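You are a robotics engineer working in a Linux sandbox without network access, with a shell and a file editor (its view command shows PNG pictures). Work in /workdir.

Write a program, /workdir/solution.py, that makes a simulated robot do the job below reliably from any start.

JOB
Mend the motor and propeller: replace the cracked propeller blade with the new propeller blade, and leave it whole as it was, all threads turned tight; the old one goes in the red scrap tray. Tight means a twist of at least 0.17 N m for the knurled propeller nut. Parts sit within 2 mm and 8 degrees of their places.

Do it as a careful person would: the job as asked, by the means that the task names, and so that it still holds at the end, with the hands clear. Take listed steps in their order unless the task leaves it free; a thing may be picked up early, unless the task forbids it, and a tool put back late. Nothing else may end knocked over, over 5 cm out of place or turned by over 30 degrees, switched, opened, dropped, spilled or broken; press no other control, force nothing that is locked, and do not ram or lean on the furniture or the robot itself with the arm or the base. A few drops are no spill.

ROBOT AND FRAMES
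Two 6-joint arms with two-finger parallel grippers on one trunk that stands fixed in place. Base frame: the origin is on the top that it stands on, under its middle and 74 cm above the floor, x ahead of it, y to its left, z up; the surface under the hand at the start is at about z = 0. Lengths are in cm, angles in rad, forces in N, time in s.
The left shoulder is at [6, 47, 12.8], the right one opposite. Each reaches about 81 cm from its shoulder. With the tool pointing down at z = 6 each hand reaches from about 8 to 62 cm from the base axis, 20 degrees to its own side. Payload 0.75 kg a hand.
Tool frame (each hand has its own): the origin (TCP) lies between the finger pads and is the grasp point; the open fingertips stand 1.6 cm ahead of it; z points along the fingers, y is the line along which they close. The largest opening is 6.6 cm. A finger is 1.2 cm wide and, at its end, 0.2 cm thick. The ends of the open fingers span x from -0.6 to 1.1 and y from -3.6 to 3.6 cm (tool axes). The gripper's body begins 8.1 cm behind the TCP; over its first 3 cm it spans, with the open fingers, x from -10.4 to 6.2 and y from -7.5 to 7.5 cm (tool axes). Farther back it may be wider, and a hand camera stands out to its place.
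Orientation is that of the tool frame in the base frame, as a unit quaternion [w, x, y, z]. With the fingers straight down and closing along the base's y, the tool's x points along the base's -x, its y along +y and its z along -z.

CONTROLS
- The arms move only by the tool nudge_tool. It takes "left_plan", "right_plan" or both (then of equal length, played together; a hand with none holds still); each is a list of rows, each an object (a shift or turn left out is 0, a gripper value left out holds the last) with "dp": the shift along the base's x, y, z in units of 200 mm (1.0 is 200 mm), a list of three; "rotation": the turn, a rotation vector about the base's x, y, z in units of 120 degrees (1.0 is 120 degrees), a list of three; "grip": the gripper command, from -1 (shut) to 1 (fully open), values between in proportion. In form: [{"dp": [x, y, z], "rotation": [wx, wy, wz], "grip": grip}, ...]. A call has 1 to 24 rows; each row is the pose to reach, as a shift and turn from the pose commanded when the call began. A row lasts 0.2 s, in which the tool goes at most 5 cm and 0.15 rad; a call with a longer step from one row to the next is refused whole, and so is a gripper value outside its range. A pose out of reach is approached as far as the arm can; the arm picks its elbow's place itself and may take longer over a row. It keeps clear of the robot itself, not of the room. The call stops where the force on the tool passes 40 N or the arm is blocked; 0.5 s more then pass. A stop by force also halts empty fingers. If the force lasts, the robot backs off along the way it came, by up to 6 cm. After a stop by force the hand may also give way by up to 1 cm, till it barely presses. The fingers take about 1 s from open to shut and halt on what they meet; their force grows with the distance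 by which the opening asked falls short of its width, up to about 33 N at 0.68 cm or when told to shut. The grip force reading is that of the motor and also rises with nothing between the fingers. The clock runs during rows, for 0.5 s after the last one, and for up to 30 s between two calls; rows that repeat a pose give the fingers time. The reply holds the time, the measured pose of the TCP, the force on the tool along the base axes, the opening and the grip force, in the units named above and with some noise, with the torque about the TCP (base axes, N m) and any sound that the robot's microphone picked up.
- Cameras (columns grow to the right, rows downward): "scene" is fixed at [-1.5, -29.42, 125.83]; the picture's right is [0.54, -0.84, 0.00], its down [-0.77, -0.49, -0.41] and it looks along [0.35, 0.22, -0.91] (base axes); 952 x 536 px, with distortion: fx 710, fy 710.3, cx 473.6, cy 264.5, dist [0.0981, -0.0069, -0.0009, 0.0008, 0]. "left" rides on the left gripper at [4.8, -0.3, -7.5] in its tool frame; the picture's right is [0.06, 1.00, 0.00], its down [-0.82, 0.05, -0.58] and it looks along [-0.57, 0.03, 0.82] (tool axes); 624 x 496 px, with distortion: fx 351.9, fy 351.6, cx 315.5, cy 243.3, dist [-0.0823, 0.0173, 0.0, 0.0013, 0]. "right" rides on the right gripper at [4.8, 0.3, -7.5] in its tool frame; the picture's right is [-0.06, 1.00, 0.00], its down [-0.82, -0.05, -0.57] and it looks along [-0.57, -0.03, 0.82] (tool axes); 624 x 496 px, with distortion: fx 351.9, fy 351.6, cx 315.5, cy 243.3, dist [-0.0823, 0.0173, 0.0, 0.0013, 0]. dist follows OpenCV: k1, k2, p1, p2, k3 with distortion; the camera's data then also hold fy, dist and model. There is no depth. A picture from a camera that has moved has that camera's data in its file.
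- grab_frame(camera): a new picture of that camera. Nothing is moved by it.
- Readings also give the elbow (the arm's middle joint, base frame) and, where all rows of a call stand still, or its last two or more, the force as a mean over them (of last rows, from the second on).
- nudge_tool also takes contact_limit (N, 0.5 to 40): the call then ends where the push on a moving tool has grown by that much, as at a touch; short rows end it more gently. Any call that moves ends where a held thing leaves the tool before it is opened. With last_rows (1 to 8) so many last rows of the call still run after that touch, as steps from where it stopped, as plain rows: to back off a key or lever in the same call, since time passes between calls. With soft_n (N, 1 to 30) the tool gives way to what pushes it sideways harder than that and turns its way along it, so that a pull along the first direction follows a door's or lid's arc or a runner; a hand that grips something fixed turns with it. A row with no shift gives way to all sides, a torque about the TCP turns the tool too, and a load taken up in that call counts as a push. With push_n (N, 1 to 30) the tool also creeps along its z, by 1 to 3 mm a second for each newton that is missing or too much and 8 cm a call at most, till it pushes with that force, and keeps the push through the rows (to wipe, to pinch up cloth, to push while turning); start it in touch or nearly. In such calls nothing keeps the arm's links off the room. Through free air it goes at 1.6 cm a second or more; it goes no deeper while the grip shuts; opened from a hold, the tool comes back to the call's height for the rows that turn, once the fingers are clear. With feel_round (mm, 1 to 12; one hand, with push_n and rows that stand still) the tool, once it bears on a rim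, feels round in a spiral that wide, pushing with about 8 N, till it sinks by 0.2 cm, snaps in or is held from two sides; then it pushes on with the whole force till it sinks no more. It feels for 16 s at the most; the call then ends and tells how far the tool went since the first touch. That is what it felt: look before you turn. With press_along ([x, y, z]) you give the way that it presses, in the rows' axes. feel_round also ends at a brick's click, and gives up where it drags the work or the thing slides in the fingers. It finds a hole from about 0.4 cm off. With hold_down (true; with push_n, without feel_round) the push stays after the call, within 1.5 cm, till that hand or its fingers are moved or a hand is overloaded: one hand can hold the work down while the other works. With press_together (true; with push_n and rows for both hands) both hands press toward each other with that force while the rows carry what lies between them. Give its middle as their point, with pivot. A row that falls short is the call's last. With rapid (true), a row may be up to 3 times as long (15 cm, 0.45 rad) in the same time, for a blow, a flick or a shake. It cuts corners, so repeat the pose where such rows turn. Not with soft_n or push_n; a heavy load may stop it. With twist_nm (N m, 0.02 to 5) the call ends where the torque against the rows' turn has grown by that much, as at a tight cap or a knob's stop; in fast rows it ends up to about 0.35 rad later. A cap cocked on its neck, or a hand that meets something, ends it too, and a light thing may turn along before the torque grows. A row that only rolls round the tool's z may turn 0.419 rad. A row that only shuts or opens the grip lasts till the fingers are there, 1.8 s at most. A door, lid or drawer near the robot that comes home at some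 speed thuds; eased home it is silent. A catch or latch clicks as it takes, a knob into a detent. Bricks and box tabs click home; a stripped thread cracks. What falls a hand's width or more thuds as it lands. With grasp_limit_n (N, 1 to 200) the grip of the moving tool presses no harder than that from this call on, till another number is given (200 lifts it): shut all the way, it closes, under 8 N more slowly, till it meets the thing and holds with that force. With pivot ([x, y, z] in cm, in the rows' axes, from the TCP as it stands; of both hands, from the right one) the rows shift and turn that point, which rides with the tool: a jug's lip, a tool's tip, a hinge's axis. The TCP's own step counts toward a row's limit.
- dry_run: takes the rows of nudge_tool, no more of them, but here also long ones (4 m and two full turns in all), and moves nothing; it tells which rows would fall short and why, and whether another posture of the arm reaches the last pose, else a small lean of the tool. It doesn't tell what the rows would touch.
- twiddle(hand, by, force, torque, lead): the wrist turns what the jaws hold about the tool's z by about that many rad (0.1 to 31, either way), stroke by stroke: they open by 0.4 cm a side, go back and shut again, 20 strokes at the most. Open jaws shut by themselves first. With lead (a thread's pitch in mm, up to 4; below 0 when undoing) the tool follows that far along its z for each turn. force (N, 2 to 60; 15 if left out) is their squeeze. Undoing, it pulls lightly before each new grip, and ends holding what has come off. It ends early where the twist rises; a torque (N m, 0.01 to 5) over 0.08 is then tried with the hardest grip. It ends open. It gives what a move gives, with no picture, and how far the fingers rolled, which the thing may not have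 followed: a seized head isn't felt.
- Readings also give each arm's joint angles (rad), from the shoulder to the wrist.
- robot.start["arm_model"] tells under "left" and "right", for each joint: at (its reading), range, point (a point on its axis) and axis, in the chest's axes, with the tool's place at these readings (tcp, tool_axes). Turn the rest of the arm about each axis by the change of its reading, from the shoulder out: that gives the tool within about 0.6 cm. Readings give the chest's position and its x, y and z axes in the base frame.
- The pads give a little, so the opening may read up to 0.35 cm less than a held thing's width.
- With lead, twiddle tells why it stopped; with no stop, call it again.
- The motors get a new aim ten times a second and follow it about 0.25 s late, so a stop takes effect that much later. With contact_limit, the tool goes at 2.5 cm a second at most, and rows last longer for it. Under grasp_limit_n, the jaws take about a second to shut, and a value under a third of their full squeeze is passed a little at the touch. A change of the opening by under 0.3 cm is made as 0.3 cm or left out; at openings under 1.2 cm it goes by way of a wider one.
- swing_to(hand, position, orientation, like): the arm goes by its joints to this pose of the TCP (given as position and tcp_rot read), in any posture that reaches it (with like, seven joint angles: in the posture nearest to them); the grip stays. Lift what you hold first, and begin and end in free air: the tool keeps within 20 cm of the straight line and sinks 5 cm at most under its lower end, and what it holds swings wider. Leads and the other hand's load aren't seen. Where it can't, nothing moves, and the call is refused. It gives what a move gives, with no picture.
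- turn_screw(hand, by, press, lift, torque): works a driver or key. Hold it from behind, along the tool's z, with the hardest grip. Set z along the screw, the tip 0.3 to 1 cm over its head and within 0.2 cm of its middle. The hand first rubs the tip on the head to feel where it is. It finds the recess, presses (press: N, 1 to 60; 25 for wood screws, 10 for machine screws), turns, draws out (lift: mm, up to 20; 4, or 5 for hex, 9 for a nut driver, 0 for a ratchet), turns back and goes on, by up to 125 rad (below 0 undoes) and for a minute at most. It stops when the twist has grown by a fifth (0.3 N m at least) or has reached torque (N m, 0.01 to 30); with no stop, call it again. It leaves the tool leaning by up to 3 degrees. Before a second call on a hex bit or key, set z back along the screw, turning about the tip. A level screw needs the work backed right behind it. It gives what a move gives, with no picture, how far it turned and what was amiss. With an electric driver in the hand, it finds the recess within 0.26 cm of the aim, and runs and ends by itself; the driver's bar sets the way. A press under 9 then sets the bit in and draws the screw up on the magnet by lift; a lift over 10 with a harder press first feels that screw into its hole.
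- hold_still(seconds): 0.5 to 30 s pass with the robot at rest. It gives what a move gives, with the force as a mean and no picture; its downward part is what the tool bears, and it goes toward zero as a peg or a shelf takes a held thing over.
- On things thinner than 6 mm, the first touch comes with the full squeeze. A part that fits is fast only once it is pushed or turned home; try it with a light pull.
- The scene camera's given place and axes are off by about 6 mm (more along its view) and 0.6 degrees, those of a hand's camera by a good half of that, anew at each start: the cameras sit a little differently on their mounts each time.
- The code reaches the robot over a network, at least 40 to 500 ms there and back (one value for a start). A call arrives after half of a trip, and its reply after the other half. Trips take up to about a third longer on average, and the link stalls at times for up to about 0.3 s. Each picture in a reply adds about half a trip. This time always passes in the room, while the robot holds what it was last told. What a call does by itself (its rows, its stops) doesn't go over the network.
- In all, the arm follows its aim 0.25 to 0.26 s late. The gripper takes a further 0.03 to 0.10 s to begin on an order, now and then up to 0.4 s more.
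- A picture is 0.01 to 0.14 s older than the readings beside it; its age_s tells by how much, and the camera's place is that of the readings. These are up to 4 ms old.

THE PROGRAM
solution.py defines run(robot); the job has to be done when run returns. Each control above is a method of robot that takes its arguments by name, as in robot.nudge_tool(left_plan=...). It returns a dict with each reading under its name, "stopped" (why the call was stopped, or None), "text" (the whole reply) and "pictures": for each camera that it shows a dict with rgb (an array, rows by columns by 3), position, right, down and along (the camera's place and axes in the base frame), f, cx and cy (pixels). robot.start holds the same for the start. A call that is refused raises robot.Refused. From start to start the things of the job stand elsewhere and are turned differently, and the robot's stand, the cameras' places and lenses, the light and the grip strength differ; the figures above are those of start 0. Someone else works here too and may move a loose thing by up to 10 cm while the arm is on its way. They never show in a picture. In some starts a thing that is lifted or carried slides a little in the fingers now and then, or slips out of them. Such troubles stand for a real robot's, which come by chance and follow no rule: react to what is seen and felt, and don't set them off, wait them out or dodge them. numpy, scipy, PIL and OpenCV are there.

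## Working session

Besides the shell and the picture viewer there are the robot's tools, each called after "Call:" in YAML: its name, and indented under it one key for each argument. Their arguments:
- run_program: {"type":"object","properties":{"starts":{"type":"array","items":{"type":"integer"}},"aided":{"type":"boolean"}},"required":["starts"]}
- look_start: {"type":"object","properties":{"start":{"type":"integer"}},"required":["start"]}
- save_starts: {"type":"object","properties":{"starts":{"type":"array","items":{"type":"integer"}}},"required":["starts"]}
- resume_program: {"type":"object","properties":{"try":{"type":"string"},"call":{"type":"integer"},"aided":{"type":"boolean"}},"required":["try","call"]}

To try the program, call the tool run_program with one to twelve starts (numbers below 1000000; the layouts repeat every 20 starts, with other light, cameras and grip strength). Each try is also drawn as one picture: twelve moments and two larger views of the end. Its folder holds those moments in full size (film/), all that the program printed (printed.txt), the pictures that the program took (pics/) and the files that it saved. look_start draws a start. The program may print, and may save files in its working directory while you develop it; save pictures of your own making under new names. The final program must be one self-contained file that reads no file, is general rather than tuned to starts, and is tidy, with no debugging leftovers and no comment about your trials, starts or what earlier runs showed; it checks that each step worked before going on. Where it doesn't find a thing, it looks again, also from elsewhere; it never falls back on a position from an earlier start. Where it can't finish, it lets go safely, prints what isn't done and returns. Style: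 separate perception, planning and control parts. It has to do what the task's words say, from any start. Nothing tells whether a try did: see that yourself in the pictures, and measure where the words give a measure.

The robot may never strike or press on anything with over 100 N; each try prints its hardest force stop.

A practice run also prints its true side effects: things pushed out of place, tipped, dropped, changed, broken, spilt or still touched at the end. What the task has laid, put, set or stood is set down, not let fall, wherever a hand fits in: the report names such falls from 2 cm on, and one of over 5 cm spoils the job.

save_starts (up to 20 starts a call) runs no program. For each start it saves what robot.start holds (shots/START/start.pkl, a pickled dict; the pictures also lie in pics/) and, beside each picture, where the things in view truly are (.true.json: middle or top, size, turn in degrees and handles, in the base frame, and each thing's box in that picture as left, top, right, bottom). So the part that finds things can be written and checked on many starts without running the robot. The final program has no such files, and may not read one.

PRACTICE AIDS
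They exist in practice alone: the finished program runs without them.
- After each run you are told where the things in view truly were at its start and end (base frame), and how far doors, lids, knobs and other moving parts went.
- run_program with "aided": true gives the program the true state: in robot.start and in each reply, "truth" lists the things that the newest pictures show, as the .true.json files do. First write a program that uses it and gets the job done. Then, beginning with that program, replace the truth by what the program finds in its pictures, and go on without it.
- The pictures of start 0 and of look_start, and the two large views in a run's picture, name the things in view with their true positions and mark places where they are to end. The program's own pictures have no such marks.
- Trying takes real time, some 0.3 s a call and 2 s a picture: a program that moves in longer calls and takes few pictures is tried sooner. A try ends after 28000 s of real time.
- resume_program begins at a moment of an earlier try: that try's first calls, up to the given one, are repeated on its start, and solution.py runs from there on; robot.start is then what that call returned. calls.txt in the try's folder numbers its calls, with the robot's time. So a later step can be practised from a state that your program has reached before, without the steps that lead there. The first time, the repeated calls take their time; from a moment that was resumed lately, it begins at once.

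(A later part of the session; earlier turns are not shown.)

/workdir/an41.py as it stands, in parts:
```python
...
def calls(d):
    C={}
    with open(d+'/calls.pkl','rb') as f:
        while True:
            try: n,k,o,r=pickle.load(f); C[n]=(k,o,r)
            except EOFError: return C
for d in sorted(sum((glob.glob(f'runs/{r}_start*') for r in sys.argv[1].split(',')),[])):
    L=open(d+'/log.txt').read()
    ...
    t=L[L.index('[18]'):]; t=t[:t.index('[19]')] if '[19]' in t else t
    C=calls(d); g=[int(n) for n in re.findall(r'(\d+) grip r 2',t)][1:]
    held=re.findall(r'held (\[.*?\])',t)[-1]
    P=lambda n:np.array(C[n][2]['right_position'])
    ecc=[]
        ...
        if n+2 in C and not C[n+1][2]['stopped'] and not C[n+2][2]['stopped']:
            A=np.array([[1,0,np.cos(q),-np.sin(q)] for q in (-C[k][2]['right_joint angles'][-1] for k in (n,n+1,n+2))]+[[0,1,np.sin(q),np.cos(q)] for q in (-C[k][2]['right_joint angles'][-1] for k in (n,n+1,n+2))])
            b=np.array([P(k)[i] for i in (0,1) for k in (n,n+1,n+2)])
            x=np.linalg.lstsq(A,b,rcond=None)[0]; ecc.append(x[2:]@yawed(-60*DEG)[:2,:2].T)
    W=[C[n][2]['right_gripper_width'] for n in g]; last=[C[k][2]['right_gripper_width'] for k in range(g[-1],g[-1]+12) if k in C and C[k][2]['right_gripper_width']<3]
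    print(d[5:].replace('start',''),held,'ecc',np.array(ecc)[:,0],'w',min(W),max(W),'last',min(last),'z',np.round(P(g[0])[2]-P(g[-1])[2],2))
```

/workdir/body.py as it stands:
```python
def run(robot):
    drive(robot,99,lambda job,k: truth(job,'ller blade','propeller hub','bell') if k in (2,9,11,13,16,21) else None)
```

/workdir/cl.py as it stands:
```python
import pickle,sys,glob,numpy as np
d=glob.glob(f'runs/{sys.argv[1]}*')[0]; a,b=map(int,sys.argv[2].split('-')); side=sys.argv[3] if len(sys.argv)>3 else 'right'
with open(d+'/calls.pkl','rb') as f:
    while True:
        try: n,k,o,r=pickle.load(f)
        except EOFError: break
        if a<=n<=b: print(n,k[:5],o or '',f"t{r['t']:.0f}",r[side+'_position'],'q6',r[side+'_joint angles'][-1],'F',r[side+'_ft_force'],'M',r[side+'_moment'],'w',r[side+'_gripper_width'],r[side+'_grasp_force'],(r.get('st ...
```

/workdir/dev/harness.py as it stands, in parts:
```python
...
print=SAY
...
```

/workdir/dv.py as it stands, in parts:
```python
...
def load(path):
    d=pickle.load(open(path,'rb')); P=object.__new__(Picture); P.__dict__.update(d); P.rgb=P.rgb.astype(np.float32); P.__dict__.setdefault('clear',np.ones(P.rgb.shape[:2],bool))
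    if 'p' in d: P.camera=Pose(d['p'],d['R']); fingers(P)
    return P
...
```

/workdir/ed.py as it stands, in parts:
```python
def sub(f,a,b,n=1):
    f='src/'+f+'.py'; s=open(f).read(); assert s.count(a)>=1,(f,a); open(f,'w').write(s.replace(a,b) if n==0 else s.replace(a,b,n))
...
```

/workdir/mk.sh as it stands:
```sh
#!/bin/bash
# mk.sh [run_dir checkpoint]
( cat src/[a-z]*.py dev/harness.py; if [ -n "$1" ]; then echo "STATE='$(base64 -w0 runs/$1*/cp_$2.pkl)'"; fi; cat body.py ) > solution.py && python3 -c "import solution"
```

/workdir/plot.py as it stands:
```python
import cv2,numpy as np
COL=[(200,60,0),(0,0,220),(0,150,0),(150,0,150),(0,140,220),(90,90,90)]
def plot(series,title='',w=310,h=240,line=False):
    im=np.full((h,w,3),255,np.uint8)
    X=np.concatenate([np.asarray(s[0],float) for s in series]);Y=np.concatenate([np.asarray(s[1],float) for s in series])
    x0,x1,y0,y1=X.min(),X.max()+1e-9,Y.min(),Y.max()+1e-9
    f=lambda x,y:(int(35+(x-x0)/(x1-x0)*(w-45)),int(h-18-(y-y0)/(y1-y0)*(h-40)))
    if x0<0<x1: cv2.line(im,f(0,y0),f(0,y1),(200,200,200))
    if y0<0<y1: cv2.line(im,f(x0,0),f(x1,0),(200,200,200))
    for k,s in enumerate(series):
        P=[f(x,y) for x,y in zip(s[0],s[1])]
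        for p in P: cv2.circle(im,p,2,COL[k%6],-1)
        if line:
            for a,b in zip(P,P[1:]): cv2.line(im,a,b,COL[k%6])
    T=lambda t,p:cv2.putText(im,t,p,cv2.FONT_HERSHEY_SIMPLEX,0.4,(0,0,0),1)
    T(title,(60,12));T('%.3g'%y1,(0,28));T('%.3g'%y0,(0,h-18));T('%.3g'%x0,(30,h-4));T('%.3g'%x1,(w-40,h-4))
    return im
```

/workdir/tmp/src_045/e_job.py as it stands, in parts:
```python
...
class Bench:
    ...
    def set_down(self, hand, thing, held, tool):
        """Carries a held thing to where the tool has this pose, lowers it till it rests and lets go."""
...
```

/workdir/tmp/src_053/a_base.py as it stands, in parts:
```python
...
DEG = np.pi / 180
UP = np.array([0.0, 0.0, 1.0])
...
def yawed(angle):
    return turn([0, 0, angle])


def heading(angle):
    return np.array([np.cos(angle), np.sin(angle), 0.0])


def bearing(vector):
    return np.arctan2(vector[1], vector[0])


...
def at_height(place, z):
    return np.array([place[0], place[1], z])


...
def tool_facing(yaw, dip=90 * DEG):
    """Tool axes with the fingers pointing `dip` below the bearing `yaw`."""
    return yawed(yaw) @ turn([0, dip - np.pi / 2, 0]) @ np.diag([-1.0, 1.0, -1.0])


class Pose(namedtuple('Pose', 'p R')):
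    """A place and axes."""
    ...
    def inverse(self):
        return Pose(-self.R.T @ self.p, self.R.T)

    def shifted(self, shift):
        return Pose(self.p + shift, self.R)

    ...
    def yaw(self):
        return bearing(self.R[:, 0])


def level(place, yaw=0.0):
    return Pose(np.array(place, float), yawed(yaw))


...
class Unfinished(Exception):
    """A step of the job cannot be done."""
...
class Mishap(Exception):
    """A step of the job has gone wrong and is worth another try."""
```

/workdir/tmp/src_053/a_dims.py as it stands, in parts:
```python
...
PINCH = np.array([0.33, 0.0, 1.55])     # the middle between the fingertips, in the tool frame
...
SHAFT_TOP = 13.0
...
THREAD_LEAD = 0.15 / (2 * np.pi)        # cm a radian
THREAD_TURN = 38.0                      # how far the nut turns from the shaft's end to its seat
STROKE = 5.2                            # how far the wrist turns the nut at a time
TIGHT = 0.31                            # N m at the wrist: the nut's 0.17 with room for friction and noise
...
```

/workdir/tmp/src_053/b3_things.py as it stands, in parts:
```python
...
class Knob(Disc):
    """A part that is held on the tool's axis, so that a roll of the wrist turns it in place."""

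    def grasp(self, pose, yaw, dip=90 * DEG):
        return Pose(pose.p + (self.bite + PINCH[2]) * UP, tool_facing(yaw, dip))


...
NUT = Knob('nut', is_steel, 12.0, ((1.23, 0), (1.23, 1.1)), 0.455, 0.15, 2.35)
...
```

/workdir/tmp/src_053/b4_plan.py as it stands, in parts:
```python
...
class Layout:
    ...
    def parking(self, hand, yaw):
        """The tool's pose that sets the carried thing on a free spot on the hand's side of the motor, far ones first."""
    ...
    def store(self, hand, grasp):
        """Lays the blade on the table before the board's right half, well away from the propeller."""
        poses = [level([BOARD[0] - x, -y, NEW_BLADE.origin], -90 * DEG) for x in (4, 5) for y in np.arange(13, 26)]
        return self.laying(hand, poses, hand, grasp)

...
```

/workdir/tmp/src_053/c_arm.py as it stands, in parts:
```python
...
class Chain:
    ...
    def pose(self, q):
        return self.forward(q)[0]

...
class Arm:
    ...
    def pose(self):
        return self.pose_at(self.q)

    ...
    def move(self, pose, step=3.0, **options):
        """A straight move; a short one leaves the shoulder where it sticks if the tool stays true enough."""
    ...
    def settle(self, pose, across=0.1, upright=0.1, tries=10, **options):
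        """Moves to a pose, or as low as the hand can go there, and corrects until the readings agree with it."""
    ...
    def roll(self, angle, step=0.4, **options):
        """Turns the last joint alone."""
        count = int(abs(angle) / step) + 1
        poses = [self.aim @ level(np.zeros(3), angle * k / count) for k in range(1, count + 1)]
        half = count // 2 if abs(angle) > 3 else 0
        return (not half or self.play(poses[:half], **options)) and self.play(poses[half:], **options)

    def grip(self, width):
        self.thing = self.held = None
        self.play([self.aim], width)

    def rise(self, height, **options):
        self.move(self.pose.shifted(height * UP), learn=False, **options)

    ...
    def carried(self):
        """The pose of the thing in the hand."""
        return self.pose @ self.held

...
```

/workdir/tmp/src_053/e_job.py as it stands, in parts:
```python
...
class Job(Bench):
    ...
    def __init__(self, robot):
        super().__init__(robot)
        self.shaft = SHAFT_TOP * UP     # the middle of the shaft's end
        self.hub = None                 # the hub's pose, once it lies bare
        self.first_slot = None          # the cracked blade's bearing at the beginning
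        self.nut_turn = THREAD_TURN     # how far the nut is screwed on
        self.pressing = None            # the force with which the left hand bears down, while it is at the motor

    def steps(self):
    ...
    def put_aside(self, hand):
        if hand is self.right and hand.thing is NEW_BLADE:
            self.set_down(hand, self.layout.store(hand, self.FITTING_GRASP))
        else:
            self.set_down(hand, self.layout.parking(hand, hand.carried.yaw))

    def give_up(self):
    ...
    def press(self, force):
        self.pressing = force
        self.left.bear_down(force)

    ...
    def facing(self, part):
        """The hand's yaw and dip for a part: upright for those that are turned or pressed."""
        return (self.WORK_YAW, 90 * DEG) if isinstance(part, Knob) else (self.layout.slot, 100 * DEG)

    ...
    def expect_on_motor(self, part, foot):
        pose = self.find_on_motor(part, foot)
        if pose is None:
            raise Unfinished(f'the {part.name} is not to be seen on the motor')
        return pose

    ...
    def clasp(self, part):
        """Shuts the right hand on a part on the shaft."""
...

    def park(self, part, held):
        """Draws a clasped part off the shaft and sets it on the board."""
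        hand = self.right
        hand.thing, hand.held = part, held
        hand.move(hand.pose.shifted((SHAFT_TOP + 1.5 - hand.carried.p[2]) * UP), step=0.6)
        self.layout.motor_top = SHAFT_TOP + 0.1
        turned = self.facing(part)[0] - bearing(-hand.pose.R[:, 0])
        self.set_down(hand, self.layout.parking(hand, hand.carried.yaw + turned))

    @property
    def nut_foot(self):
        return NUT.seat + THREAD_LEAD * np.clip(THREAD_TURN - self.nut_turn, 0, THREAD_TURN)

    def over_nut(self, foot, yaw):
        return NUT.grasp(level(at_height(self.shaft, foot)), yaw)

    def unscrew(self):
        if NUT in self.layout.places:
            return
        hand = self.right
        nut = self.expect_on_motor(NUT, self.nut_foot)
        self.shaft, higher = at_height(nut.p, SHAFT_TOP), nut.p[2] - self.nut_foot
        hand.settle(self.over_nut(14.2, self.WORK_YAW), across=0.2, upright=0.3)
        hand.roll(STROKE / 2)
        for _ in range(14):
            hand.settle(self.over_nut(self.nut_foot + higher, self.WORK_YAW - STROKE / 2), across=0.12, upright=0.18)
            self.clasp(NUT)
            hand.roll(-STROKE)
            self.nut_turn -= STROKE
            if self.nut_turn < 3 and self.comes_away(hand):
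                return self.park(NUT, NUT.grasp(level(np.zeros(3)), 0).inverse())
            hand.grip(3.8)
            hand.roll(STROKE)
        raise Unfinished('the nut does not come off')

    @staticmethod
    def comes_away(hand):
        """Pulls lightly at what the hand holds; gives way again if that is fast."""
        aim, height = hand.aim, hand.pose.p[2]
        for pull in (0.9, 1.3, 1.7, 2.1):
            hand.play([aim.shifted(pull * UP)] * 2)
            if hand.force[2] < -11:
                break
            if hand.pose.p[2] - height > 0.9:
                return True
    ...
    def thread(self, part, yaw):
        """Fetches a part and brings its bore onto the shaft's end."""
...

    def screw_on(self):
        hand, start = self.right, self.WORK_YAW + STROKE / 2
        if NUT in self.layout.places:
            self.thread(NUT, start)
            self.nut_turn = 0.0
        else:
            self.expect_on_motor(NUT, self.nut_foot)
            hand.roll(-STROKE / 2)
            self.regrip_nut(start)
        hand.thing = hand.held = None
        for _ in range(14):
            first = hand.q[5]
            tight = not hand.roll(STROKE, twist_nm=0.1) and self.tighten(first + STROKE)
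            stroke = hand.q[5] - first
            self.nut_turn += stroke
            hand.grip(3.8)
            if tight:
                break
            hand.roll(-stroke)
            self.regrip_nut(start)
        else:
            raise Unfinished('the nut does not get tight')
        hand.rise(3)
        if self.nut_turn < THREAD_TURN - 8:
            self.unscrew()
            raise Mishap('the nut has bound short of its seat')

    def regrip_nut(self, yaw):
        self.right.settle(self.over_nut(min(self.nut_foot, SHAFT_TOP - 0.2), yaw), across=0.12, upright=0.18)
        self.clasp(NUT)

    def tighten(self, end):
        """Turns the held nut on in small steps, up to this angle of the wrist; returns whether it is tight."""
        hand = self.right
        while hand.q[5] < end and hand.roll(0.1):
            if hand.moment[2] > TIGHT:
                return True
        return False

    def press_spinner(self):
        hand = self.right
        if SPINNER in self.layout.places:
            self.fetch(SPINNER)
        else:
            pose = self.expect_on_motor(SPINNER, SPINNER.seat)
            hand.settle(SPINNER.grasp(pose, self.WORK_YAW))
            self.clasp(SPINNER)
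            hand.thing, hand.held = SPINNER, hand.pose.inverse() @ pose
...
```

```bash
cd /workdir && ls runs | tail -20 && for s in 111 115; do ls runs/053_start$s | head -20; cat runs/053_start$s/printed.txt; done; sed -n '/\[18\]/,/\[19\]/p' runs/054_start112/log.txt | cut -c1-200
```

```text
052_start107
052_start40
052_start51
052_start59
052_start67
053_start108
053_start109
053_start110
053_start111
053_start112
053_start113
053_start114
053_start115
053_start116
053_start117
053_start118
053_start119
054_start111
054_start112
054_start115
calls.txt
film
film.png
pics
printed.txt
solution.py
Trying again: the right hand does not get to its place.
Trying again: the fingers have missed the nut.
Trying again: the fingers have missed the nut.
Trying again: the fingers have missed the nut.
Giving up: it keeps going wrong. Not done: screw the nut tight; let go of the bell; turn the propeller back; put on the spinner; take the hands away.
calls.txt
film
film.png
pics
printed.txt
solution.py
Trying again: the fingers have missed the nut.
Trying again: the fingers have missed the nut.
Trying again: the fingers have missed the nut.
Trying again: the fingers have missed the nut.
Giving up: it keeps going wrong. Not done: screw the nut tight; let go of the bell; turn the propeller back; put on the spinner; take the hands away.
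[18] screw the nut tight #525 t674 p61
   528 see nut 3 (array([ -7.48, -18.84,   1.21]), 0)
   530 see nut 1 (array([ -7.49, -18.76,   1.22]), 0)
   535 ease False err [-0.05 -0.06  1.06] push 5.46 pinch [ -7.71 -19.12   1.23]
   535 floor [ 0.01  0.01 -0.04]
   541 grip r 2.32
   548 held [-0.08 -0.04  1.61] [149.    0.1  -0.5] shaft [-0.12  0.11 13.  ]
   557 ease False err [-0.09  0.07  0.17] push 8.01 thing [-0.23  0.15 12.67]
   569 grip r 2.32
   576 grip r 2.32
   586 grip r 2.32
   595 grip r 2.35
   602 grip r 2.35
   609 grip r 2.35
   616 grip r 2.38
  STOP 617 stopped in row 6 (right hand): the torque grew by the amount asked; the commande
   618 twist -1.01 0.03
   619 twist -0.91 0.11
   620 twist -0.82 0.03
   621 twist -0.7 -0.05
   622 twist -0.6 -0.04
   623 twist -0.52 0.05
   624 twist -0.41 0.0
  STOP 625 stopped in row 1 (right hand): the held thing left the tool; the commanded pose 
   625 twist -0.4 0.0
Trying again: the right hand does not get to its place.
   638 bear 17 [-1.8  4.4 17.5]
   T  | blade [ 2.5 -4.  11. ] y-51 t14 | blade [1.5 6.2 9.5] y63 t15 | blade [-7.1 -0.5  8.5] y-168 t14 | b plate [-1.4  0.8 10.3] y31 t15 | k plate [-1.5  0.9 11.1] y31 t15 |  washer [-1.7  1.  11.8
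   640 ANCHOR right
   644 on motor nut [ 0.02  0.25 11.98]
   647 grip r 2.38
  STOP 648 stopped in row 2 (right hand): the torque grew by the amount asked; the commande
   649 twist -2.5 0.14
   650 twist -2.41 0.21
   651 twist -2.31 0.27
   652 twist -2.22 0.3
   653 twist -2.12 0.32
   nut turn 39.05
[19] let go of the bell #655 t849 p65
```

```bash
cd /workdir && python3 an41.py 052,054 | cut -c1-200
```

```text
052_100 [-0.03 -0.02  1.58] ecc [-0.   -0.08 -0.05 -0.06 -0.1  -0.13] w 2.32 2.39 last 2.39 z 0.93
052_101 [-0.14 -0.02  1.61] ecc [-0.02 -0.06  0.    0.01 -0.06  0.02] w 2.31 2.39 last 2.31 z 0.71
052_102 [-0.06 -0.02  1.55] ecc [-0.05 -0.02  0.04 -0.05 -0.04 -0.04] w 2.32 2.38 last 2.32 z 0.64
052_103 [-0.12 -0.01  1.65] ecc [-0.01 -0.05 -0.08 -0.01 -0.04 -0.04] w 2.31 2.38 last 2.31 z 0.8
052_104 [-0.17 -0.04  1.64] ecc [ 0.   -0.01 -0.09 -0.03 -0.04 -0.05] w 2.32 2.39 last 2.32 z 0.8
052_105 [-0.15 -0.06  1.58] ecc [-0.02  0.01 -0.04 -0.04 -0.08 -0.05] w 2.32 2.4 last 2.4 z 0.83
052_106 [-0.06 -0.01  1.62] ecc [-0.05  0.02  0.   -0.06 -0.    0.01] w 2.31 2.38 last 2.38 z 0.67
052_107 [-0.07 -0.05  1.57] ecc [-0.03  0.02  0.03  0.04  0.01 -0.02] w 2.3 2.38 last 2.3 z 0.73
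052_40 [-0.03  0.    1.58] ecc [-0.02 -0.07  0.   -0.    0.   -0.03] w 2.31 2.37 last 2.31 z 0.62
052_51 [-0.04 -0.02  1.59] ecc [ 0.01  0.    0.01 -0.   -0.07  0.01] w 2.3 2.37 last 2.37 z 0.73
052_59 [-0.11 -0.02  1.71] ecc [-0.04 -0.05 -0.08 -0.01 -0.01 -0.05] w 2.32 2.37 last 2.32 z 0.85
052_67 [-0.06 -0.05  1.6 ] ecc [-0.   -0.01 -0.05 -0.09 -0.04 -0.05] w 2.31 2.38 last 2.31 z 0.74
054_111 [-0.12 -0.03  1.59] ecc [-0.02 -0.04 -0.01 -0.02 -0.02 -0.04] w 2.31 2.37 last 2.31 z 0.94
054_112 [-0.08 -0.04  1.61] ecc [-0.12 -0.09 -0.1  -0.1  -0.1  -0.1 ] w 2.32 2.38 last 2.32 z 0.55
```

```bash
cd /workdir && python3 cl.py 054_start112 600-655 | cut -c1-220; python3 cl.py 054_start112 614-626 left | cut -c1-200
```

```text
600 nudge  t778 [33.21, -1.89, 14.29] q6 -2.615 F [1.3, 0.1, 0.3] M [0.01, 0.02, 0.01] w 3.84 0.1 
601 nudge  t778 [33.14, -1.9, 14.26] q6 -2.632 F [-2.2, -3.2, -2.3] M [0.16, -0.04, -0.03] w 3.84 0.0 
602 nudge  t780 [33.06, -1.81, 14.24] q6 -2.637 F [1.6, 3.6, 1.6] M [-0.08, 0.08, 0.0] w 2.35 33.0 
603 nudge {'twist_nm': 0.1} t782 [32.88, -1.89, 14.21] q6 -0.051 F [-2.0, -3.9, -0.7] M [0.22, 0.11, 0.01] w 2.35 32.7 
604 nudge {'twist_nm': 0.1} t784 [32.92, -1.71, 14.14] q6 2.546 F [3.7, 6.3, -0.1] M [-0.03, 0.1, 0.04] w 2.35 33.3 
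605 nudge  t786 [32.91, -1.74, 14.18] q6 2.552 F [-0.9, -2.4, -1.1] M [0.02, 0.05, 0.0] w 3.86 0.0 
606 nudge  t788 [32.93, -1.81, 14.34] q6 0.182 F [-3.1, -5.8, -2.2] M [0.09, -0.08, 0.0] w 3.86 0.0 
607 nudge  t790 [33.04, -1.81, 14.27] q6 -2.608 F [-1.3, -1.5, -1.9] M [0.11, -0.15, 0.0] w 3.86 0.0 
608 nudge  t791 [33.08, -1.78, 14.1] q6 -2.634 F [4.4, 7.9, 1.9] M [-0.16, 0.12, 0.0] w 3.86 0.1 
609 nudge  t792 [33.08, -1.78, 14.11] q6 -2.635 F [-1.0, -2.2, -0.5] M [0.07, -0.15, 0.02] w 2.35 33.1 
610 nudge {'twist_nm': 0.1} t794 [32.9, -1.87, 14.05] q6 -0.051 F [-5.5, -9.8, -3.1] M [0.2, -0.12, 0.0] w 2.35 33.0 
611 nudge {'twist_nm': 0.1} t796 [32.94, -1.69, 14.01] q6 2.543 F [3.5, 7.5, 2.0] M [-0.06, 0.02, 0.05] w 2.35 32.6 
612 nudge  t798 [32.92, -1.72, 14.04] q6 2.55 F [-1.5, -2.5, -0.7] M [0.01, 0.03, -0.01] w 3.75 0.2 
613 nudge  t800 [33.1, -1.85, 14.07] q6 0.176 F [-0.4, -0.6, -1.2] M [0.07, -0.11, 0.0] w 3.75 0.1 
614 nudge  t802 [33.18, -1.86, 14.05] q6 -2.611 F [2.7, 3.8, 0.9] M [-0.18, 0.03, -0.02] w 3.75 0.1 
615 nudge  t803 [33.12, -1.84, 13.92] q6 -2.639 F [8.3, 11.6, 3.1] M [-0.07, 0.11, 0.0] w 3.75 0.1 
616 nudge  t804 [33.07, -1.79, 13.94] q6 -2.639 F [8.2, 12.8, 1.3] M [-0.15, 0.11, 0.04] w 2.38 33.4 
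617 nudge {'twist_nm': 0.1} t806 [33.12, -2.13, 13.97] q6 -1.061 F [-2.3, -7.1, 0.4] M [0.09, -0.05, -0.22] w 2.3 32.5 stopped in row 6 (right hand): the torque grew by 
618 nudge  t806 [33.14, -2.13, 13.97] q6 -1.005 F [3.4, 3.4, 9.3] M [-0.24, 0.16, 0.03] w 2.21 33.3 
619 nudge  t807 [33.13, -2.13, 13.99] q6 -0.909 F [2.2, 2.4, 9.0] M [-0.17, 0.08, 0.11] w 2.13 32.8 
620 nudge  t808 [33.08, -2.18, 14.01] q6 -0.813 F [-4.5, -8.3, 0.2] M [0.1, 0.02, 0.03] w 2.07 33.5 
621 nudge  t809 [33.04, -2.18, 14.0] q6 -0.696 F [3.1, 3.5, 9.0] M [-0.16, 0.04, -0.05] w 1.79 33.0 
622 nudge  t810 [33.03, -2.21, 14.02] q6 -0.604 F [-3.6, -4.7, 7.9] M [0.01, -0.2, -0.04] w 1.62 32.6 
623 nudge  t811 [32.99, -2.22, 14.02] q6 -0.522 F [-5.8, -9.5, 2.5] M [-0.04, -0.11, 0.05] w 1.6 33.2 
624 nudge  t812 [32.95, -2.24, 14.16] q6 -0.405 F [0.0, -1.6, 7.7] M [-0.02, 0.15, 0.0] w 0.0 10.9 
625 nudge  t812 [32.94, -2.29, 14.19] q6 -0.4 F [-4.7, -9.2, -3.3] M [0.18, -0.03, 0.0] w 0.0 25.9 stopped in row 1 (right hand): the held thing left
626 nudge  t814 [32.97, -2.24, 14.19] q6 -0.4 F [0.1, 0.0, 0.5] M [-0.2, 0.07, -0.02] w 3.81 0.0 
627 nudge  t816 [34.52, -2.81, 14.18] q6 -2.606 F [13.0, 7.2, 5.3] M [-0.04, 0.19, -0.32] w 3.78 0.0 
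628 nudge  t817 [34.59, -2.44, 14.1] q6 -2.623 F [14.3, 8.9, 9.0] M [-0.09, 0.01, -0.18] w 3.75 0.0 
629 nudge  t818 [34.52, -2.41, 14.11] q6 -2.627 F [10.2, 1.0, 4.0] M [0.04, -0.19, -0.24] w 3.75 0.1 
630 nudge  t819 [34.42, -2.33, 14.1] q6 -2.627 F [15.9, 7.4, 6.8] M [-0.04, -0.1, -0.24] w 3.72 0.1 
631 nudge  t820 [34.3, -2.31, 14.1] q6 -2.627 F [20.3, 11.7, 10.0] M [-0.08, -0.02, -0.26] w 3.72 0.1 
632 nudge  t821 [34.16, -2.31, 14.13] q6 -2.627 F [15.8, 1.3, 5.1] M [0.22, -0.29, -0.28] w 3.7 0.1 
633 nudge  t822 [33.98, -2.34, 14.18] q6 -2.627 F [10.3, -9.4, 1.7] M [0.26, -0.26, -0.33] w 3.7 0.2 
634 nudge  t823 [33.92, -2.32, 14.23] q6 -2.627 F [13.8, -7.5, -0.1] M [0.2, -0.22, -0.38] w 3.67 0.0 
635 nudge  t824 [33.88, -2.28, 14.22] q6 -2.63 F [23.7, 9.2, 10.0] M [-0.15, -0.09, -0.29] w 3.67 0.1 
636 nudge  t826 [33.86, -2.28, 14.18] q6 -2.63 F [21.7, 4.2, 4.9] M [-0.04, -0.15, -0.37] w 3.67 0.0 
637 nudge  t826 [33.83, -2.27, 14.19] q6 -2.63 F [20.8, 3.6, 4.5] M [-0.04, -0.12, -0.35] w 3.67 0.1 
638 nudge  t828 [33.55, -2.15, 14.19] q6 -2.642 F [17.3, 0.3, 3.8] M [-0.01, -0.33, -0.24] w 3.67 0.0 
639 nudge  t829 [30.75, -1.15, 16.08] q6 -2.669 F [-4.7, -7.4, -4.1] M [0.11, -0.08, -0.03] w 3.81 0.0 
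640 swing {'hand': 'right', 'position': [30.743911393781296, -1.1605417122775705, 17.507266276261298], 'orientation': [np.float64(-0.02317006231231866), np.float64(0.9569992971429709), np.float64(0.28758222414846224), np
641 nudge  t836 [32.84, -1.8, 16.17] q6 -0.33 F [-4.0, -5.3, -0.9] M [0.04, 0.03, 0.04] w 4.31 0.0 
642 nudge  t837 [33.13, -1.94, 16.36] q6 -0.038 F [-1.0, -2.8, 0.8] M [-0.15, 0.15, 0.01] w 4.31 0.0 
643 nudge  t838 [33.22, -1.89, 16.36] q6 -0.031 F [-1.6, -4.1, -3.0] M [0.05, -0.08, -0.02] w 4.31 0.0 
645 nudge  t840 [33.17, -1.86, 16.4] q6 -2.616 F [2.2, 2.3, 0.0] M [-0.15, 0.05, 0.03] w 4.31 0.1 
646 nudge  t841 [32.81, -1.88, 14.0] q6 -2.627 F [8.2, 12.3, 1.7] M [-0.1, 0.15, -0.01] w 4.31 0.1 
647 nudge  t842 [32.65, -1.85, 14.05] q6 -2.627 F [3.6, 6.8, 1.0] M [0.01, 0.21, 0.0] w 2.38 33.3 
648 nudge {'twist_nm': 0.1} t843 [32.75, -1.85, 14.05] q6 -2.569 F [5.0, 7.7, 8.1] M [-0.3, 0.07, -0.09] w 2.32 33.2 stopped in row 2 (right hand): the torque grew by 
649 nudge  t844 [32.75, -1.86, 14.07] q6 -2.505 F [2.9, 2.8, 2.3] M [0.04, -0.09, 0.14] w 2.32 32.3 
650 nudge  t845 [32.75, -1.86, 14.07] q6 -2.41 F [1.5, 3.0, 1.9] M [0.02, -0.1, 0.21] w 2.32 32.7 
651 nudge  t846 [32.76, -1.87, 14.07] q6 -2.314 F [3.1, 3.7, 4.0] M [-0.01, -0.07, 0.27] w 2.32 32.7 
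652 nudge  t847 [32.76, -1.88, 14.07] q6 -2.217 F [2.7, 2.4, 2.1] M [0.04, -0.06, 0.3] w 2.32 33.2 
653 nudge  t848 [32.76, -1.89, 14.06] q6 -2.121 F [4.2, 3.6, 2.8] M [-0.05, -0.04, 0.32] w 2.32 33.3 
654 nudge  t848 [32.64, -1.86, 13.92] q6 -2.096 F [3.0, 3.6, 1.7] M [-0.12, 0.03, 0.0] w 3.81 0.1 
655 nudge  t849 [32.52, -1.9, 16.49] q6 -2.115 F [-4.4, -5.6, -3.9] M [0.06, -0.15, -0.05] w 3.81 0.1 
614 nudge  t802 [30.47, -1.23, 6.6] q6 -0.131 F [0.6, -2.2, 17.6] M [-0.11, -0.11, -0.02] w 4.12 33.1 
615 nudge  t803 [30.47, -1.23, 6.6] q6 -0.131 F [0.8, -0.4, 16.3] M [-0.12, -0.11, -0.06] w 4.12 33.0 
616 nudge  t804 [30.47, -1.23, 6.6] q6 -0.131 F [1.5, -0.7, 16.2] M [-0.15, -0.14, -0.03] w 4.12 33.0 
617 nudge {'twist_nm': 0.1} t806 [30.47, -1.22, 6.6] q6 -0.126 F [-0.5, -1.2, 0.7] M [0.14, 0.04, 0.26] w 4.12 32.5 stopped in row 6 (right hand): the torque grew by 
618 nudge  t806 [30.5, -1.21, 6.6] q6 -0.124 F [-0.8, 0.1, 0.1] M [0.0, 0.11, 0.02] w 4.12 32.8 
619 nudge  t807 [30.53, -1.19, 6.61] q6 -0.117 F [1.1, -0.5, 0.5] M [-0.03, 0.25, -0.1] w 4.12 33.0 
620 nudge  t808 [30.53, -1.2, 6.64] q6 -0.117 F [1.1, 0.6, 0.5] M [-0.09, 0.22, 0.04] w 4.12 32.8 
621 nudge  t809 [30.58, -1.18, 6.68] q6 -0.103 F [0.1, -0.5, 1.1] M [-0.19, 0.35, 0.07] w 4.12 32.8 
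622 nudge  t810 [30.62, -1.18, 6.67] q6 -0.098 F [1.3, -0.1, 1.3] M [-0.25, 0.42, -0.01] w 4.12 33.0 
623 nudge  t811 [30.63, -1.18, 6.68] q6 -0.098 F [1.0, -1.2, 0.4] M [-0.29, 0.53, 0.04] w 4.12 33.4 
624 nudge  t812 [30.67, -1.17, 6.7] q6 -0.091 F [0.2, 0.4, 2.3] M [-0.34, 0.37, -0.05] w 4.17 32.8 
625 nudge  t812 [30.64, -1.17, 6.74] q6 -0.089 F [-0.4, -1.1, 0.0] M [0.13, 0.18, 0.03] w 4.17 33.6 stopped in row 1 (right hand): the held thing left
626 nudge  t814 [30.63, -1.18, 6.74] q6 -0.089 F [-0.8, -1.4, 0.1] M [0.14, 0.15, 0.03] w 4.17 32.8 
```

```bash
cd /workdir && head -5 runs/053_start111/calls.txt | cut -c1-300; grep -n "torque\|left the tool" runs/053_start111/calls.txt runs/053_start115/calls.txt runs/053_start112/calls.txt | cut -c1-260 | head -30; cat runs/053_start112/printed.txt
```

```text
1 0.8 s swing_to
2 0.9 s grab_frame
3 1.1 s grab_frame
4 2.1 s swing_to
5 2.2 s grab_frame
Trying again: the fingers have missed the nut.
Trying again: the fingers have missed the nut.
Trying again: the fingers have missed the nut.
Trying again: the fingers have missed the nut.
Giving up: it keeps going wrong. Not done: screw the nut tight; let go of the bell; turn the propeller back; put on the spinner; take the hands away.
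```

```bash
cd /workdir && tail -75 runs/053_start112/calls.txt | tr '\n' ';' | cut -c1-2500; echo; for d in runs/05[0-4]_start*; do [ -f $d/log.txt ] && echo -n "$(basename $d | sed s/start//):$(grep -c 'torque grew' $d/log.txt)/$(grep -c twist $d/log.txt) "; done; echo; grep -h "nut turn" runs/05[0-4]_start*/log.txt | awk '{printf $3" "}'
```

```text
577 739.4 s nudge_tool;578 740.4 s nudge_tool;579 741.4 s nudge_tool;580 742.6 s nudge_tool;581 743.6 s nudge_tool;582 745.1 s nudge_tool;583 750.5 s nudge_tool;584 751.3 s nudge_tool;585 752.4 s nudge_tool;586 752.5 s grab_frame;587 753.9 s nudge_tool;588 754.9 s nudge_tool;589 755.9 s nudge_tool;590 757.0 s nudge_tool;591 758.0 s nudge_tool;592 759.0 s nudge_tool;593 760.0 s nudge_tool;594 761.0 s nudge_tool;595 762.1 s nudge_tool;596 763.1 s nudge_tool;597 764.1 s nudge_tool;598 765.1 s nudge_tool;599 768.0 s nudge_tool;600 770.0 s nudge_tool;601 771.0 s nudge_tool;602 772.8 s nudge_tool;603 774.8 s nudge_tool;604 775.9 s nudge_tool;605 776.9 s nudge_tool;606 778.1 s nudge_tool;607 779.5 s nudge_tool;608 780.5 s nudge_tool;609 781.4 s nudge_tool;610 787.2 s nudge_tool;611 788.4 s nudge_tool;612 789.2 s nudge_tool;613 789.3 s grab_frame;614 791.6 s nudge_tool;615 792.8 s nudge_tool;616 794.3 s nudge_tool;617 795.9 s nudge_tool;618 796.9 s nudge_tool;619 797.7 s nudge_tool;620 803.3 s nudge_tool;621 804.5 s nudge_tool;622 805.3 s nudge_tool;623 805.4 s grab_frame;624 807.6 s nudge_tool;625 808.9 s nudge_tool;626 810.1 s nudge_tool;627 811.5 s nudge_tool;628 812.6 s nudge_tool;629 813.4 s nudge_tool;630 814.5 s nudge_tool;631 819.9 s nudge_tool;632 821.1 s nudge_tool;633 821.9 s nudge_tool;634 822.0 s grab_frame;635 824.5 s nudge_tool;636 825.6 s nudge_tool;637 827.2 s nudge_tool;638 828.6 s nudge_tool;639 829.7 s nudge_tool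;640 830.5 s nudge_tool;641 831.5 s nudge_tool;642 837.0 s nudge_tool;643 838.9 s nudge_tool;644 840.6 s nudge_tool;645 841.6 s nudge_tool;646 842.6 s nudge_tool;647 843.8 s nudge_tool;648 845.3 s nudge_tool;649 849.3 s nudge_tool;650 851.3 s nudge_tool;651 854.6 s nudge_tool;

050_40:0/0 050_41:1/2 050_43:1/6 050_44:1/7 050_45:1/2 050_46:1/2 050_51:0/0 050_57:1/6 050_58:1/6 050_59:0/0 050_62:1/7 050_67:0/0 051_27:0/0 051_58:0/0 051_62:0/0 051_67:0/0 052_100:1/3 052_101:1/7 052_102:1/7 052_103:1/6 052_104:1/6 052_105:1/4 052_106:1/4 052_107:1/7 052_40:1/1 052_51:1/4 052_59:1/7 052_67:1/6 054_111:1/2 054_112:2/13 054_115:0/0 
40.37 38.31 38.3 37.83 37.86 38.25 38.36 38.38 37.87 38.38 38.92 38.36 38.4 37.93 37.97 38.32 37.83 38.01 38.35 38.35 37.9 39.05 
```

```bash
cd /workdir && sed -n '545,600p' runs/053_start112/calls.txt | tr '\n' ';' | sed 's/nudge_tool/n/g'; ls runs/053_start112/pics | tail -22 | tr '\n' ' '; cat v.py | head -40
```

```text
545 700.2 s n;546 701.2 s n;547 702.2 s n;548 703.0 s n;549 703.2 s grab_frame;550 707.2 s n;551 710.4 s n;552 710.5 s grab_frame;553 712.9 s n;554 713.0 s grab_frame;555 716.8 s n;556 717.0 s grab_frame;557 718.5 s n;558 719.6 s n;559 720.6 s n;560 720.7 s grab_frame;561 722.3 s n;562 723.3 s n;563 725.1 s n;564 726.7 s n;565 728.4 s n;566 728.5 s grab_frame;567 729.9 s n;568 730.9 s n;569 732.0 s n;570 732.1 s grab_frame;571 733.2 s n;572 734.3 s n;573 735.3 s n;574 736.3 s n;575 737.3 s n;576 738.3 s n;577 739.4 s n;578 740.4 s n;579 741.4 s n;580 742.6 s n;581 743.6 s n;582 745.1 s n;583 750.5 s n;584 751.3 s n;585 752.4 s n;586 752.5 s grab_frame;587 753.9 s n;588 754.9 s n;589 755.9 s n;590 757.0 s n;591 758.0 s n;592 759.0 s n;593 760.0 s n;594 761.0 s n;595 762.1 s n;596 763.1 s n;597 764.1 s n;598 765.1 s n;599 768.0 s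 n;600 770.0 s n;599_right.json 599_right.png 602_left.json 602_left.png 604_left.json 604_left.png 606_left.json 606_left.png 610_left.json 610_left.png 617_right.json 617_right.png 621_right.json 621_right.png 637_right.json 637_right.png 665_right.json 665_right.png 675_right.json 675_right.png 687_right.json 687_right.png exec(open('/workdir/dv.py').read())
import argparse
a=argparse.ArgumentParser();a.add_argument('run');a.add_argument('n',nargs='+');a.add_argument('-c',type=int,default=3);a.add_argument('-s',type=float,default=.7);a.add_argument('--crop');a.add_argument('-t',type=int)
a=a.parse_args()
ns=range(*map(int,a.n[0].split('-'))) if '-' in a.n[0] else list(map(int,a.n))
view(a.run,ns,a.t,a.c,a.s,[int(x) for x in a.crop.split(',')] if a.crop else None)
```

```bash
cd /workdir && grep -H -A1 "lost " runs/0[3-5]*/log.txt | grep -v "^--" | cut -c1-200 | head -40; grep -H "FAILED" runs/04[6-9]*/log.txt runs/05*/log.txt | cut -c1-190
```

```text
runs/052_start59/log.txt:   lost washer [ -1.68 -25.56   3.68] 0.0 # 224
runs/052_start59/log.txt-   225 bear 17 [ 2.  -3.6 18.7]
runs/052_start59/log.txt:   lost cracked blade [ 12.3  -24.4    5.26] 0.0 # 322
runs/052_start59/log.txt-  STOP 323 stopped in row 1 (right hand): the held thing left the tool; the commanded pose 
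runs/054_start115/log.txt:   lost cracked blade [ 0.8  -1.23 11.01] 0.21 # 306
runs/054_start115/log.txt-   307 bear 12 [ 0.8 -1.3 14.7]
runs/046_start0/log.txt:FAILED 11 316 Unfinished('the fingers cannot get hold of the cracked blade') drive:1821|attempt:1266|scrap_blade:1525|pick:1199
runs/046_start1/log.txt:FAILED 5 102 Unfinished('the spinner is not to be seen on the motor') drive:1821|attempt:1266|<lambda>:1244|take_off:1450|expect_on_motor:1444
runs/046_start4/log.txt:FAILED 4 135 Unfinished('the left hand gets no hold on the bell') drive:1821|attempt:1266|hold_bell:1386
runs/046_start5/log.txt:FAILED 13 331 NoRoom('there is no room for the hand') drive:1821|attempt:1266|fit_blade:1573|fetch_blade:1567|bring_blade:1308|pick:1175|grasp_for:741|best_of:698
runs/046_start6/log.txt:FAILED 13 390 Unfinished('the new blade is nowhere to be seen') drive:1821|attempt:1266|fit_blade:1573|fetch_blade:1565|pick:1180|find:1170
runs/049_start23/log.txt:FAILED 13 366 Unfinished('the fingers cannot get hold of the new blade') drive:1870|attempt:1301|fit_blade:1621|fetch_blade:1613|pick:1233
runs/049_start31/log.txt:FAILED 11 335 Unfinished('the scrap tray is not where it seemed to be') drive:1870|attempt:1301|scrap_blade:1583
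runs/050_start40/log.txt:FAILED 10 294 Unfinished('the left hand gets no hold on the shaft') drive:1881|attempt:1311|hold_hub:1461
runs/050_start51/log.txt:FAILED 10 291 Unfinished('the left hand gets no hold on the shaft') drive:1881|attempt:1311|hold_hub:1461
runs/050_start59/log.txt:FAILED 17 697 Unfinished('it keeps going wrong') drive:1881|attempt:1315
runs/050_start67/log.txt:FAILED 13 442 Unfinished('the new blade does not go onto its pin') drive:1881|attempt:1311|fit_blade:1632|lay_on_pin:1660
runs/054_start115/log.txt:FAILED 11 327 NoRoom('there is no room for the hand') drive:1904|attempt:1326|scrap_blade:1609|pick:1234|grasp_for:765|best_of:711
```

```bash
cd /workdir && cat > an42.py <<'EOF'
exec(open('/workdir/dv.py').read())
import re
def calls(d):
    C={}
    with open(d+'/calls.pkl','rb') as f:
        while True:
            try: n,k,o,r=pickle.load(f); C[n]=(k,o,r)
            except EOFError: return C
for d in sorted(sum((glob.glob(f'runs/{r}_start*') for r in sys.argv[1].split(',')),[])):
    L=open(d+'/log.txt').read(); C=calls(d); out=[]
    for a,b in (('[6]','[7]'),('[18]','[19]')):
        if a not in L: continue
        t=L[L.index(a):]; t=t[:t.index(b)] if b in t else t
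        g=[int(n) for n in re.findall(r'(\d+) grip r 2',t)][a=='[18]':]
        P=lambda n:np.array(C[n][2]['right_position'])
        ecc=[]
        for n in g:
            if n+2 in C and n+1 in C and not C[n+1][2]['stopped'] and not C[n+2][2]['stopped'] and abs(C[n+1][2]['right_joint angles'][-1]-C[n][2]['right_joint angles'][-1])>1:
                Q=[-C[k][2]['right_joint angles'][-1] for k in (n,n+1,n+2)]
                A=np.array([[1,0,np.cos(q),-np.sin(q)] for q in Q]+[[0,1,np.sin(q),np.cos(q)] for q in Q])
                y=np.array([P(k)[i] for i in (0,1) for k in (n,n+1,n+2)])
                x=np.linalg.lstsq(A,y,rcond=None)[0]; ecc.append(x[2:]@yawed(-60*DEG)[:2,:2].T)
        if ecc:
            e=np.array(ecc)[:,0]; W=[C[k][2]['right_gripper_width'] for n in g for k in (n,n+1,n+2) if k in C and C[k][2]['right_gripper_width']<3]
            out.append(f'ecc {e.mean():+.2f} [{e.min():+.2f} {e.max():+.2f}] w {min(W)}')
    tw=re.findall(r'twist (\S+) (\S+)',L)
    print(d[5:].replace('start',''),' | '.join(out),[float(b) for a,b in tw],re.findall(r'nut turn (\S+)',L))
EOF
python3 an42.py 052,054
```

```text
052_100 ecc +0.04 [+0.01 +0.09] w 2.32 | ecc -0.07 [-0.13 -0.00] w 2.32 [0.17, 0.22, 0.32] ['37.87']
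052_101 ecc +0.03 [-0.02 +0.08] w 2.31 | ecc -0.02 [-0.06 +0.02] w 2.31 [0.15, 0.25, 0.31, 0.24, 0.19, 0.24, 0.35] ['38.38']
052_102 ecc +0.04 [+0.01 +0.08] w 2.33 | ecc -0.03 [-0.05 +0.04] w 2.32 [0.18, 0.25, 0.3, 0.19, 0.12, 0.31, 0.33] ['38.92']
052_103 ecc +0.05 [+0.01 +0.10] w 2.31 | ecc -0.04 [-0.08 -0.01] w 2.31 [0.19, 0.27, 0.22, 0.12, 0.28, 0.32] ['38.36']
052_104 ecc +0.03 [-0.00 +0.08] w 2.32 | ecc -0.04 [-0.09 +0.00] w 2.32 [0.13, 0.14, 0.23, 0.26, 0.3, 0.34] ['38.4']
052_105 ecc +0.03 [-0.03 +0.06] w 2.32 | ecc -0.04 [-0.08 +0.01] w 2.32 [0.16, 0.21, 0.27, 0.34] ['37.93']
052_106 ecc +0.04 [+0.01 +0.08] w 2.31 | ecc -0.01 [-0.06 +0.02] w 2.31 [0.15, 0.2, 0.24, 0.34] ['37.97']
052_107 ecc +0.06 [+0.02 +0.10] w 2.3 | ecc +0.01 [-0.03 +0.04] w 2.3 [0.22, 0.2, 0.26, 0.19, 0.07, 0.24, 0.33] ['38.32']
052_40 ecc +0.07 [+0.03 +0.12] w 2.31 | ecc -0.02 [-0.07 +0.00] w 2.31 [0.33] ['37.83']
052_51 ecc +0.04 [-0.00 +0.13] w 2.34 | ecc -0.01 [-0.07 +0.01] w 2.3 [0.19, 0.22, 0.26, 0.32] ['38.01']
052_59 ecc +0.01 [-0.06 +0.06] w 2.32 | ecc -0.04 [-0.08 -0.01] w 2.32 [0.24, 0.26, 0.26, 0.22, 0.12, 0.3, 0.41] ['38.35']
052_67 ecc +0.02 [-0.01 +0.06] w 2.31 | ecc -0.04 [-0.09 -0.00] w 2.31 [0.22, 0.26, 0.2, 0.1, 0.3, 0.36] ['38.35']
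054_111 ecc +0.02 [-0.02 +0.06] w 2.31 | ecc -0.03 [-0.04 -0.01] w 2.31 [0.31, 0.33] ['37.9']
054_112 ecc +0.07 [+0.04 +0.12] w 2.32 | ecc -0.10 [-0.12 -0.09] w 2.21 [0.03, 0.11, 0.03, -0.05, -0.04, 0.05, 0.0, 0.0, 0.14, 0.21, 0.27, 0.3, 0.32] ['39.05']
054_115 ecc +0.01 [-0.03 +0.04] w 2.31 [] []
```

```bash
cd /workdir && cat ed.py && python3 - <<'EOF'
exec(open('ed.py').read())
sub('b3_things','''    """A part that is held on the tool's axis, so that a roll of the wrist turns it in place."""

    def grasp(self, pose, yaw, dip=90 * DEG):
        return Pose(pose.p + (self.bite + PINCH[2]) * UP, tool_facing(yaw, dip))
''','''    """A part that is held close to the tool's axis, so that a roll of the wrist turns it in place."""

    def grasp(self, pose, yaw, dip=90 * DEG, inset=0.1):
        """The axis runs along the pads' edge; inset is how far from it, toward their middle, the part is held."""
        return Pose(pose.p + (self.bite + PINCH[2]) * UP + inset * heading(yaw), tool_facing(yaw, dip))
''')
s=open('src/e_job.py').read()
a=s.index('    def park(self, part, held):'); b=s.index('    @staticmethod\n    def comes_away')
s=s[:a]+'''    def park(self, part, held):
        """Draws a clasped part off the shaft and sets it on the board."""
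        hand = self.right
        hand.thing, hand.held = part, held
        hand.move(hand.pose.shifted((SHAFT_TOP + 1.5 - hand.carried.p[2]) * UP), step=0.6)
        self.layout.motor_top = SHAFT_TOP + 0.1
        self.put_aside(hand)

    @property
    def nut_foot(self):
        return NUT.seat + THREAD_LEAD * np.clip(THREAD_TURN - self.nut_turn, 0, THREAD_TURN)

    def find_nut(self, yaw):
        """Finds the nut on the shaft and turns the open hand over it to this yaw."""
        hand, nut = self.right, self.expect_on_motor(NUT, self.nut_foot)
        self.shaft, self.nut_higher = at_height(nut.p, SHAFT_TOP), nut.p[2] - self.nut_foot
        hand.settle(NUT.grasp(level(at_height(self.shaft, 14.2)), self.WORK_YAW), across=0.2, upright=0.3)
        hand.roll(self.WORK_YAW - yaw)

    def clasp_nut(self, yaw, **options):
        nut = level(at_height(self.shaft, self.nut_foot + self.nut_higher))
        self.right.settle(NUT.grasp(nut, yaw, **options), across=0.12, upright=0.18)
        self.clasp(NUT)

    def park_nut(self):
        self.park(NUT, NUT.grasp(level(np.zeros(3)), 0).inverse())

    def unscrew(self):
        if NUT in self.layout.places:
            return
        hand, start = self.right, self.WORK_YAW - STROKE / 2
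        self.find_nut(start)
        for _ in range(14):
            self.clasp_nut(start)
            hand.roll(-STROKE)
            self.nut_turn -= STROKE
            if self.nut_turn < 3 and self.comes_away(hand):
                return self.park_nut()
            hand.grip(3.8)
            hand.roll(STROKE)
        raise Unfinished('the nut does not come off')

'''+s[b:]
a=s.index('    def screw_on(self):'); b=s.index('    def press_spinner')
s=s[:a]+'''    def screw_on(self):
        hand, start = self.right, self.WORK_YAW + STROKE / 2
        if NUT in self.layout.places:
            self.thread(NUT, start)
            self.nut_turn = 0.0
            self.run_on()
            hand.rise(2)
        self.find_nut(start)
        for _ in range(14):
            self.clasp_nut(start)
            if not self.run_on():
                break
            hand.roll(-STROKE)
        self.tighten()
        if self.nut_turn < THREAD_TURN - 8:
            self.unscrew()
            raise Mishap('the nut has bound short of its seat')

    def run_on(self):
        """Turns the held nut on by a stroke and lets go of it; returns False if it has begun to bind."""
        hand, first = self.right, self.right.q[5]
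        free = hand.roll(STROKE, twist_nm=0.1)
        if free and self.nut_turn < 3 and self.comes_away(hand):
            self.park_nut()
            raise Mishap('the nut has not caught the thread')
        self.nut_turn += hand.q[5] - first
        hand.grip(3.8)
        if not free:
            self.press(self.pressing)
        return free

    def tighten(self):
        """Gives the nut its last turn in small steps, with the middle of the pads on it."""
        hand = self.right
        hand.rise(2.5)
        self.find_nut(self.WORK_YAW)
        self.clasp_nut(self.WORK_YAW, inset=PINCH[0])
        for _ in range(12):
            hand.roll(0.1)
            self.nut_turn += 0.1
            tight = hand.moment[2] > TIGHT
            if tight or hand.width < NUT.width - 0.12:
                break
        hand.grip(3.8)
        hand.rise(3)
        if not tight:
            raise Mishap('the nut is not tight yet')

'''+s[b:]
s=s.replace('''        self.nut_turn = THREAD_TURN     # how far the nut is screwed on
''','''        self.nut_turn = THREAD_TURN     # how far the nut is screwed on
        self.nut_higher = 0.0           # how much higher it was last seen than that makes it
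''')
s=s.replace('''            self.set_down(hand, self.layout.store(hand, self.FITTING_GRASP))
        else:
            self.set_down(hand, self.layout.parking(hand, hand.carried.yaw))
''','''            return self.set_down(hand, self.layout.store(hand, self.FITTING_GRASP))
        turned = self.facing(hand.thing)[0] - bearing(-hand.pose.R[:, 0]) if isinstance(hand.thing, Disc) else 0
        return self.set_down(hand, self.layout.parking(hand, hand.carried.yaw + turned))
''')
open('src/e_job.py','w').write(s)
EOF
./mk.sh 054_start112 18 && grep -n "roll_sign" src/*.py | head; grep "\[18\]" runs/054_start112/log.txt runs/054_start111/log.txt
```

```text
def sub(f,a,b,n=1):
    f='src/'+f+'.py'; s=open(f).read(); assert s.count(a)>=1,(f,a); open(f,'w').write(s.replace(a,b) if n==0 else s.replace(a,b,n))
def rep(f,a,b,new):
    f='src/'+f+'.py'; s=open(f).read(); i=s.index(a); j=s.index(b,i+1) if b else len(s); open(f,'w').write(s[:i]+new+s[j:])
src/c_arm.py:20:        self.roll_sign = np.sign(self.axes[5] @ self.tool[:, 2])
src/c_arm.py:120:        near[5] = wrapped(near[5] + self.chain.roll_sign * turn_of(self.pose_at(near).R.T @ pose.R)[2])
runs/054_start112/log.txt:[18] screw the nut tight #525 t674 p61
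runs/054_start111/log.txt:[18] screw the nut tight #548 t665 p60
```

```bash
cd /workdir && python3 - <<'EOF'
exec(open('ed.py').read())
sub('e_job','''            self.run_on()
            hand.rise(2)
''','''            self.run_on()
''')
sub('e_job','''        hand.rise(2.5)
        self.find_nut(self.WORK_YAW)''','''        self.find_nut(self.WORK_YAW)''')
EOF
./mk.sh 054_start112 18
```

```text
(no output)
```

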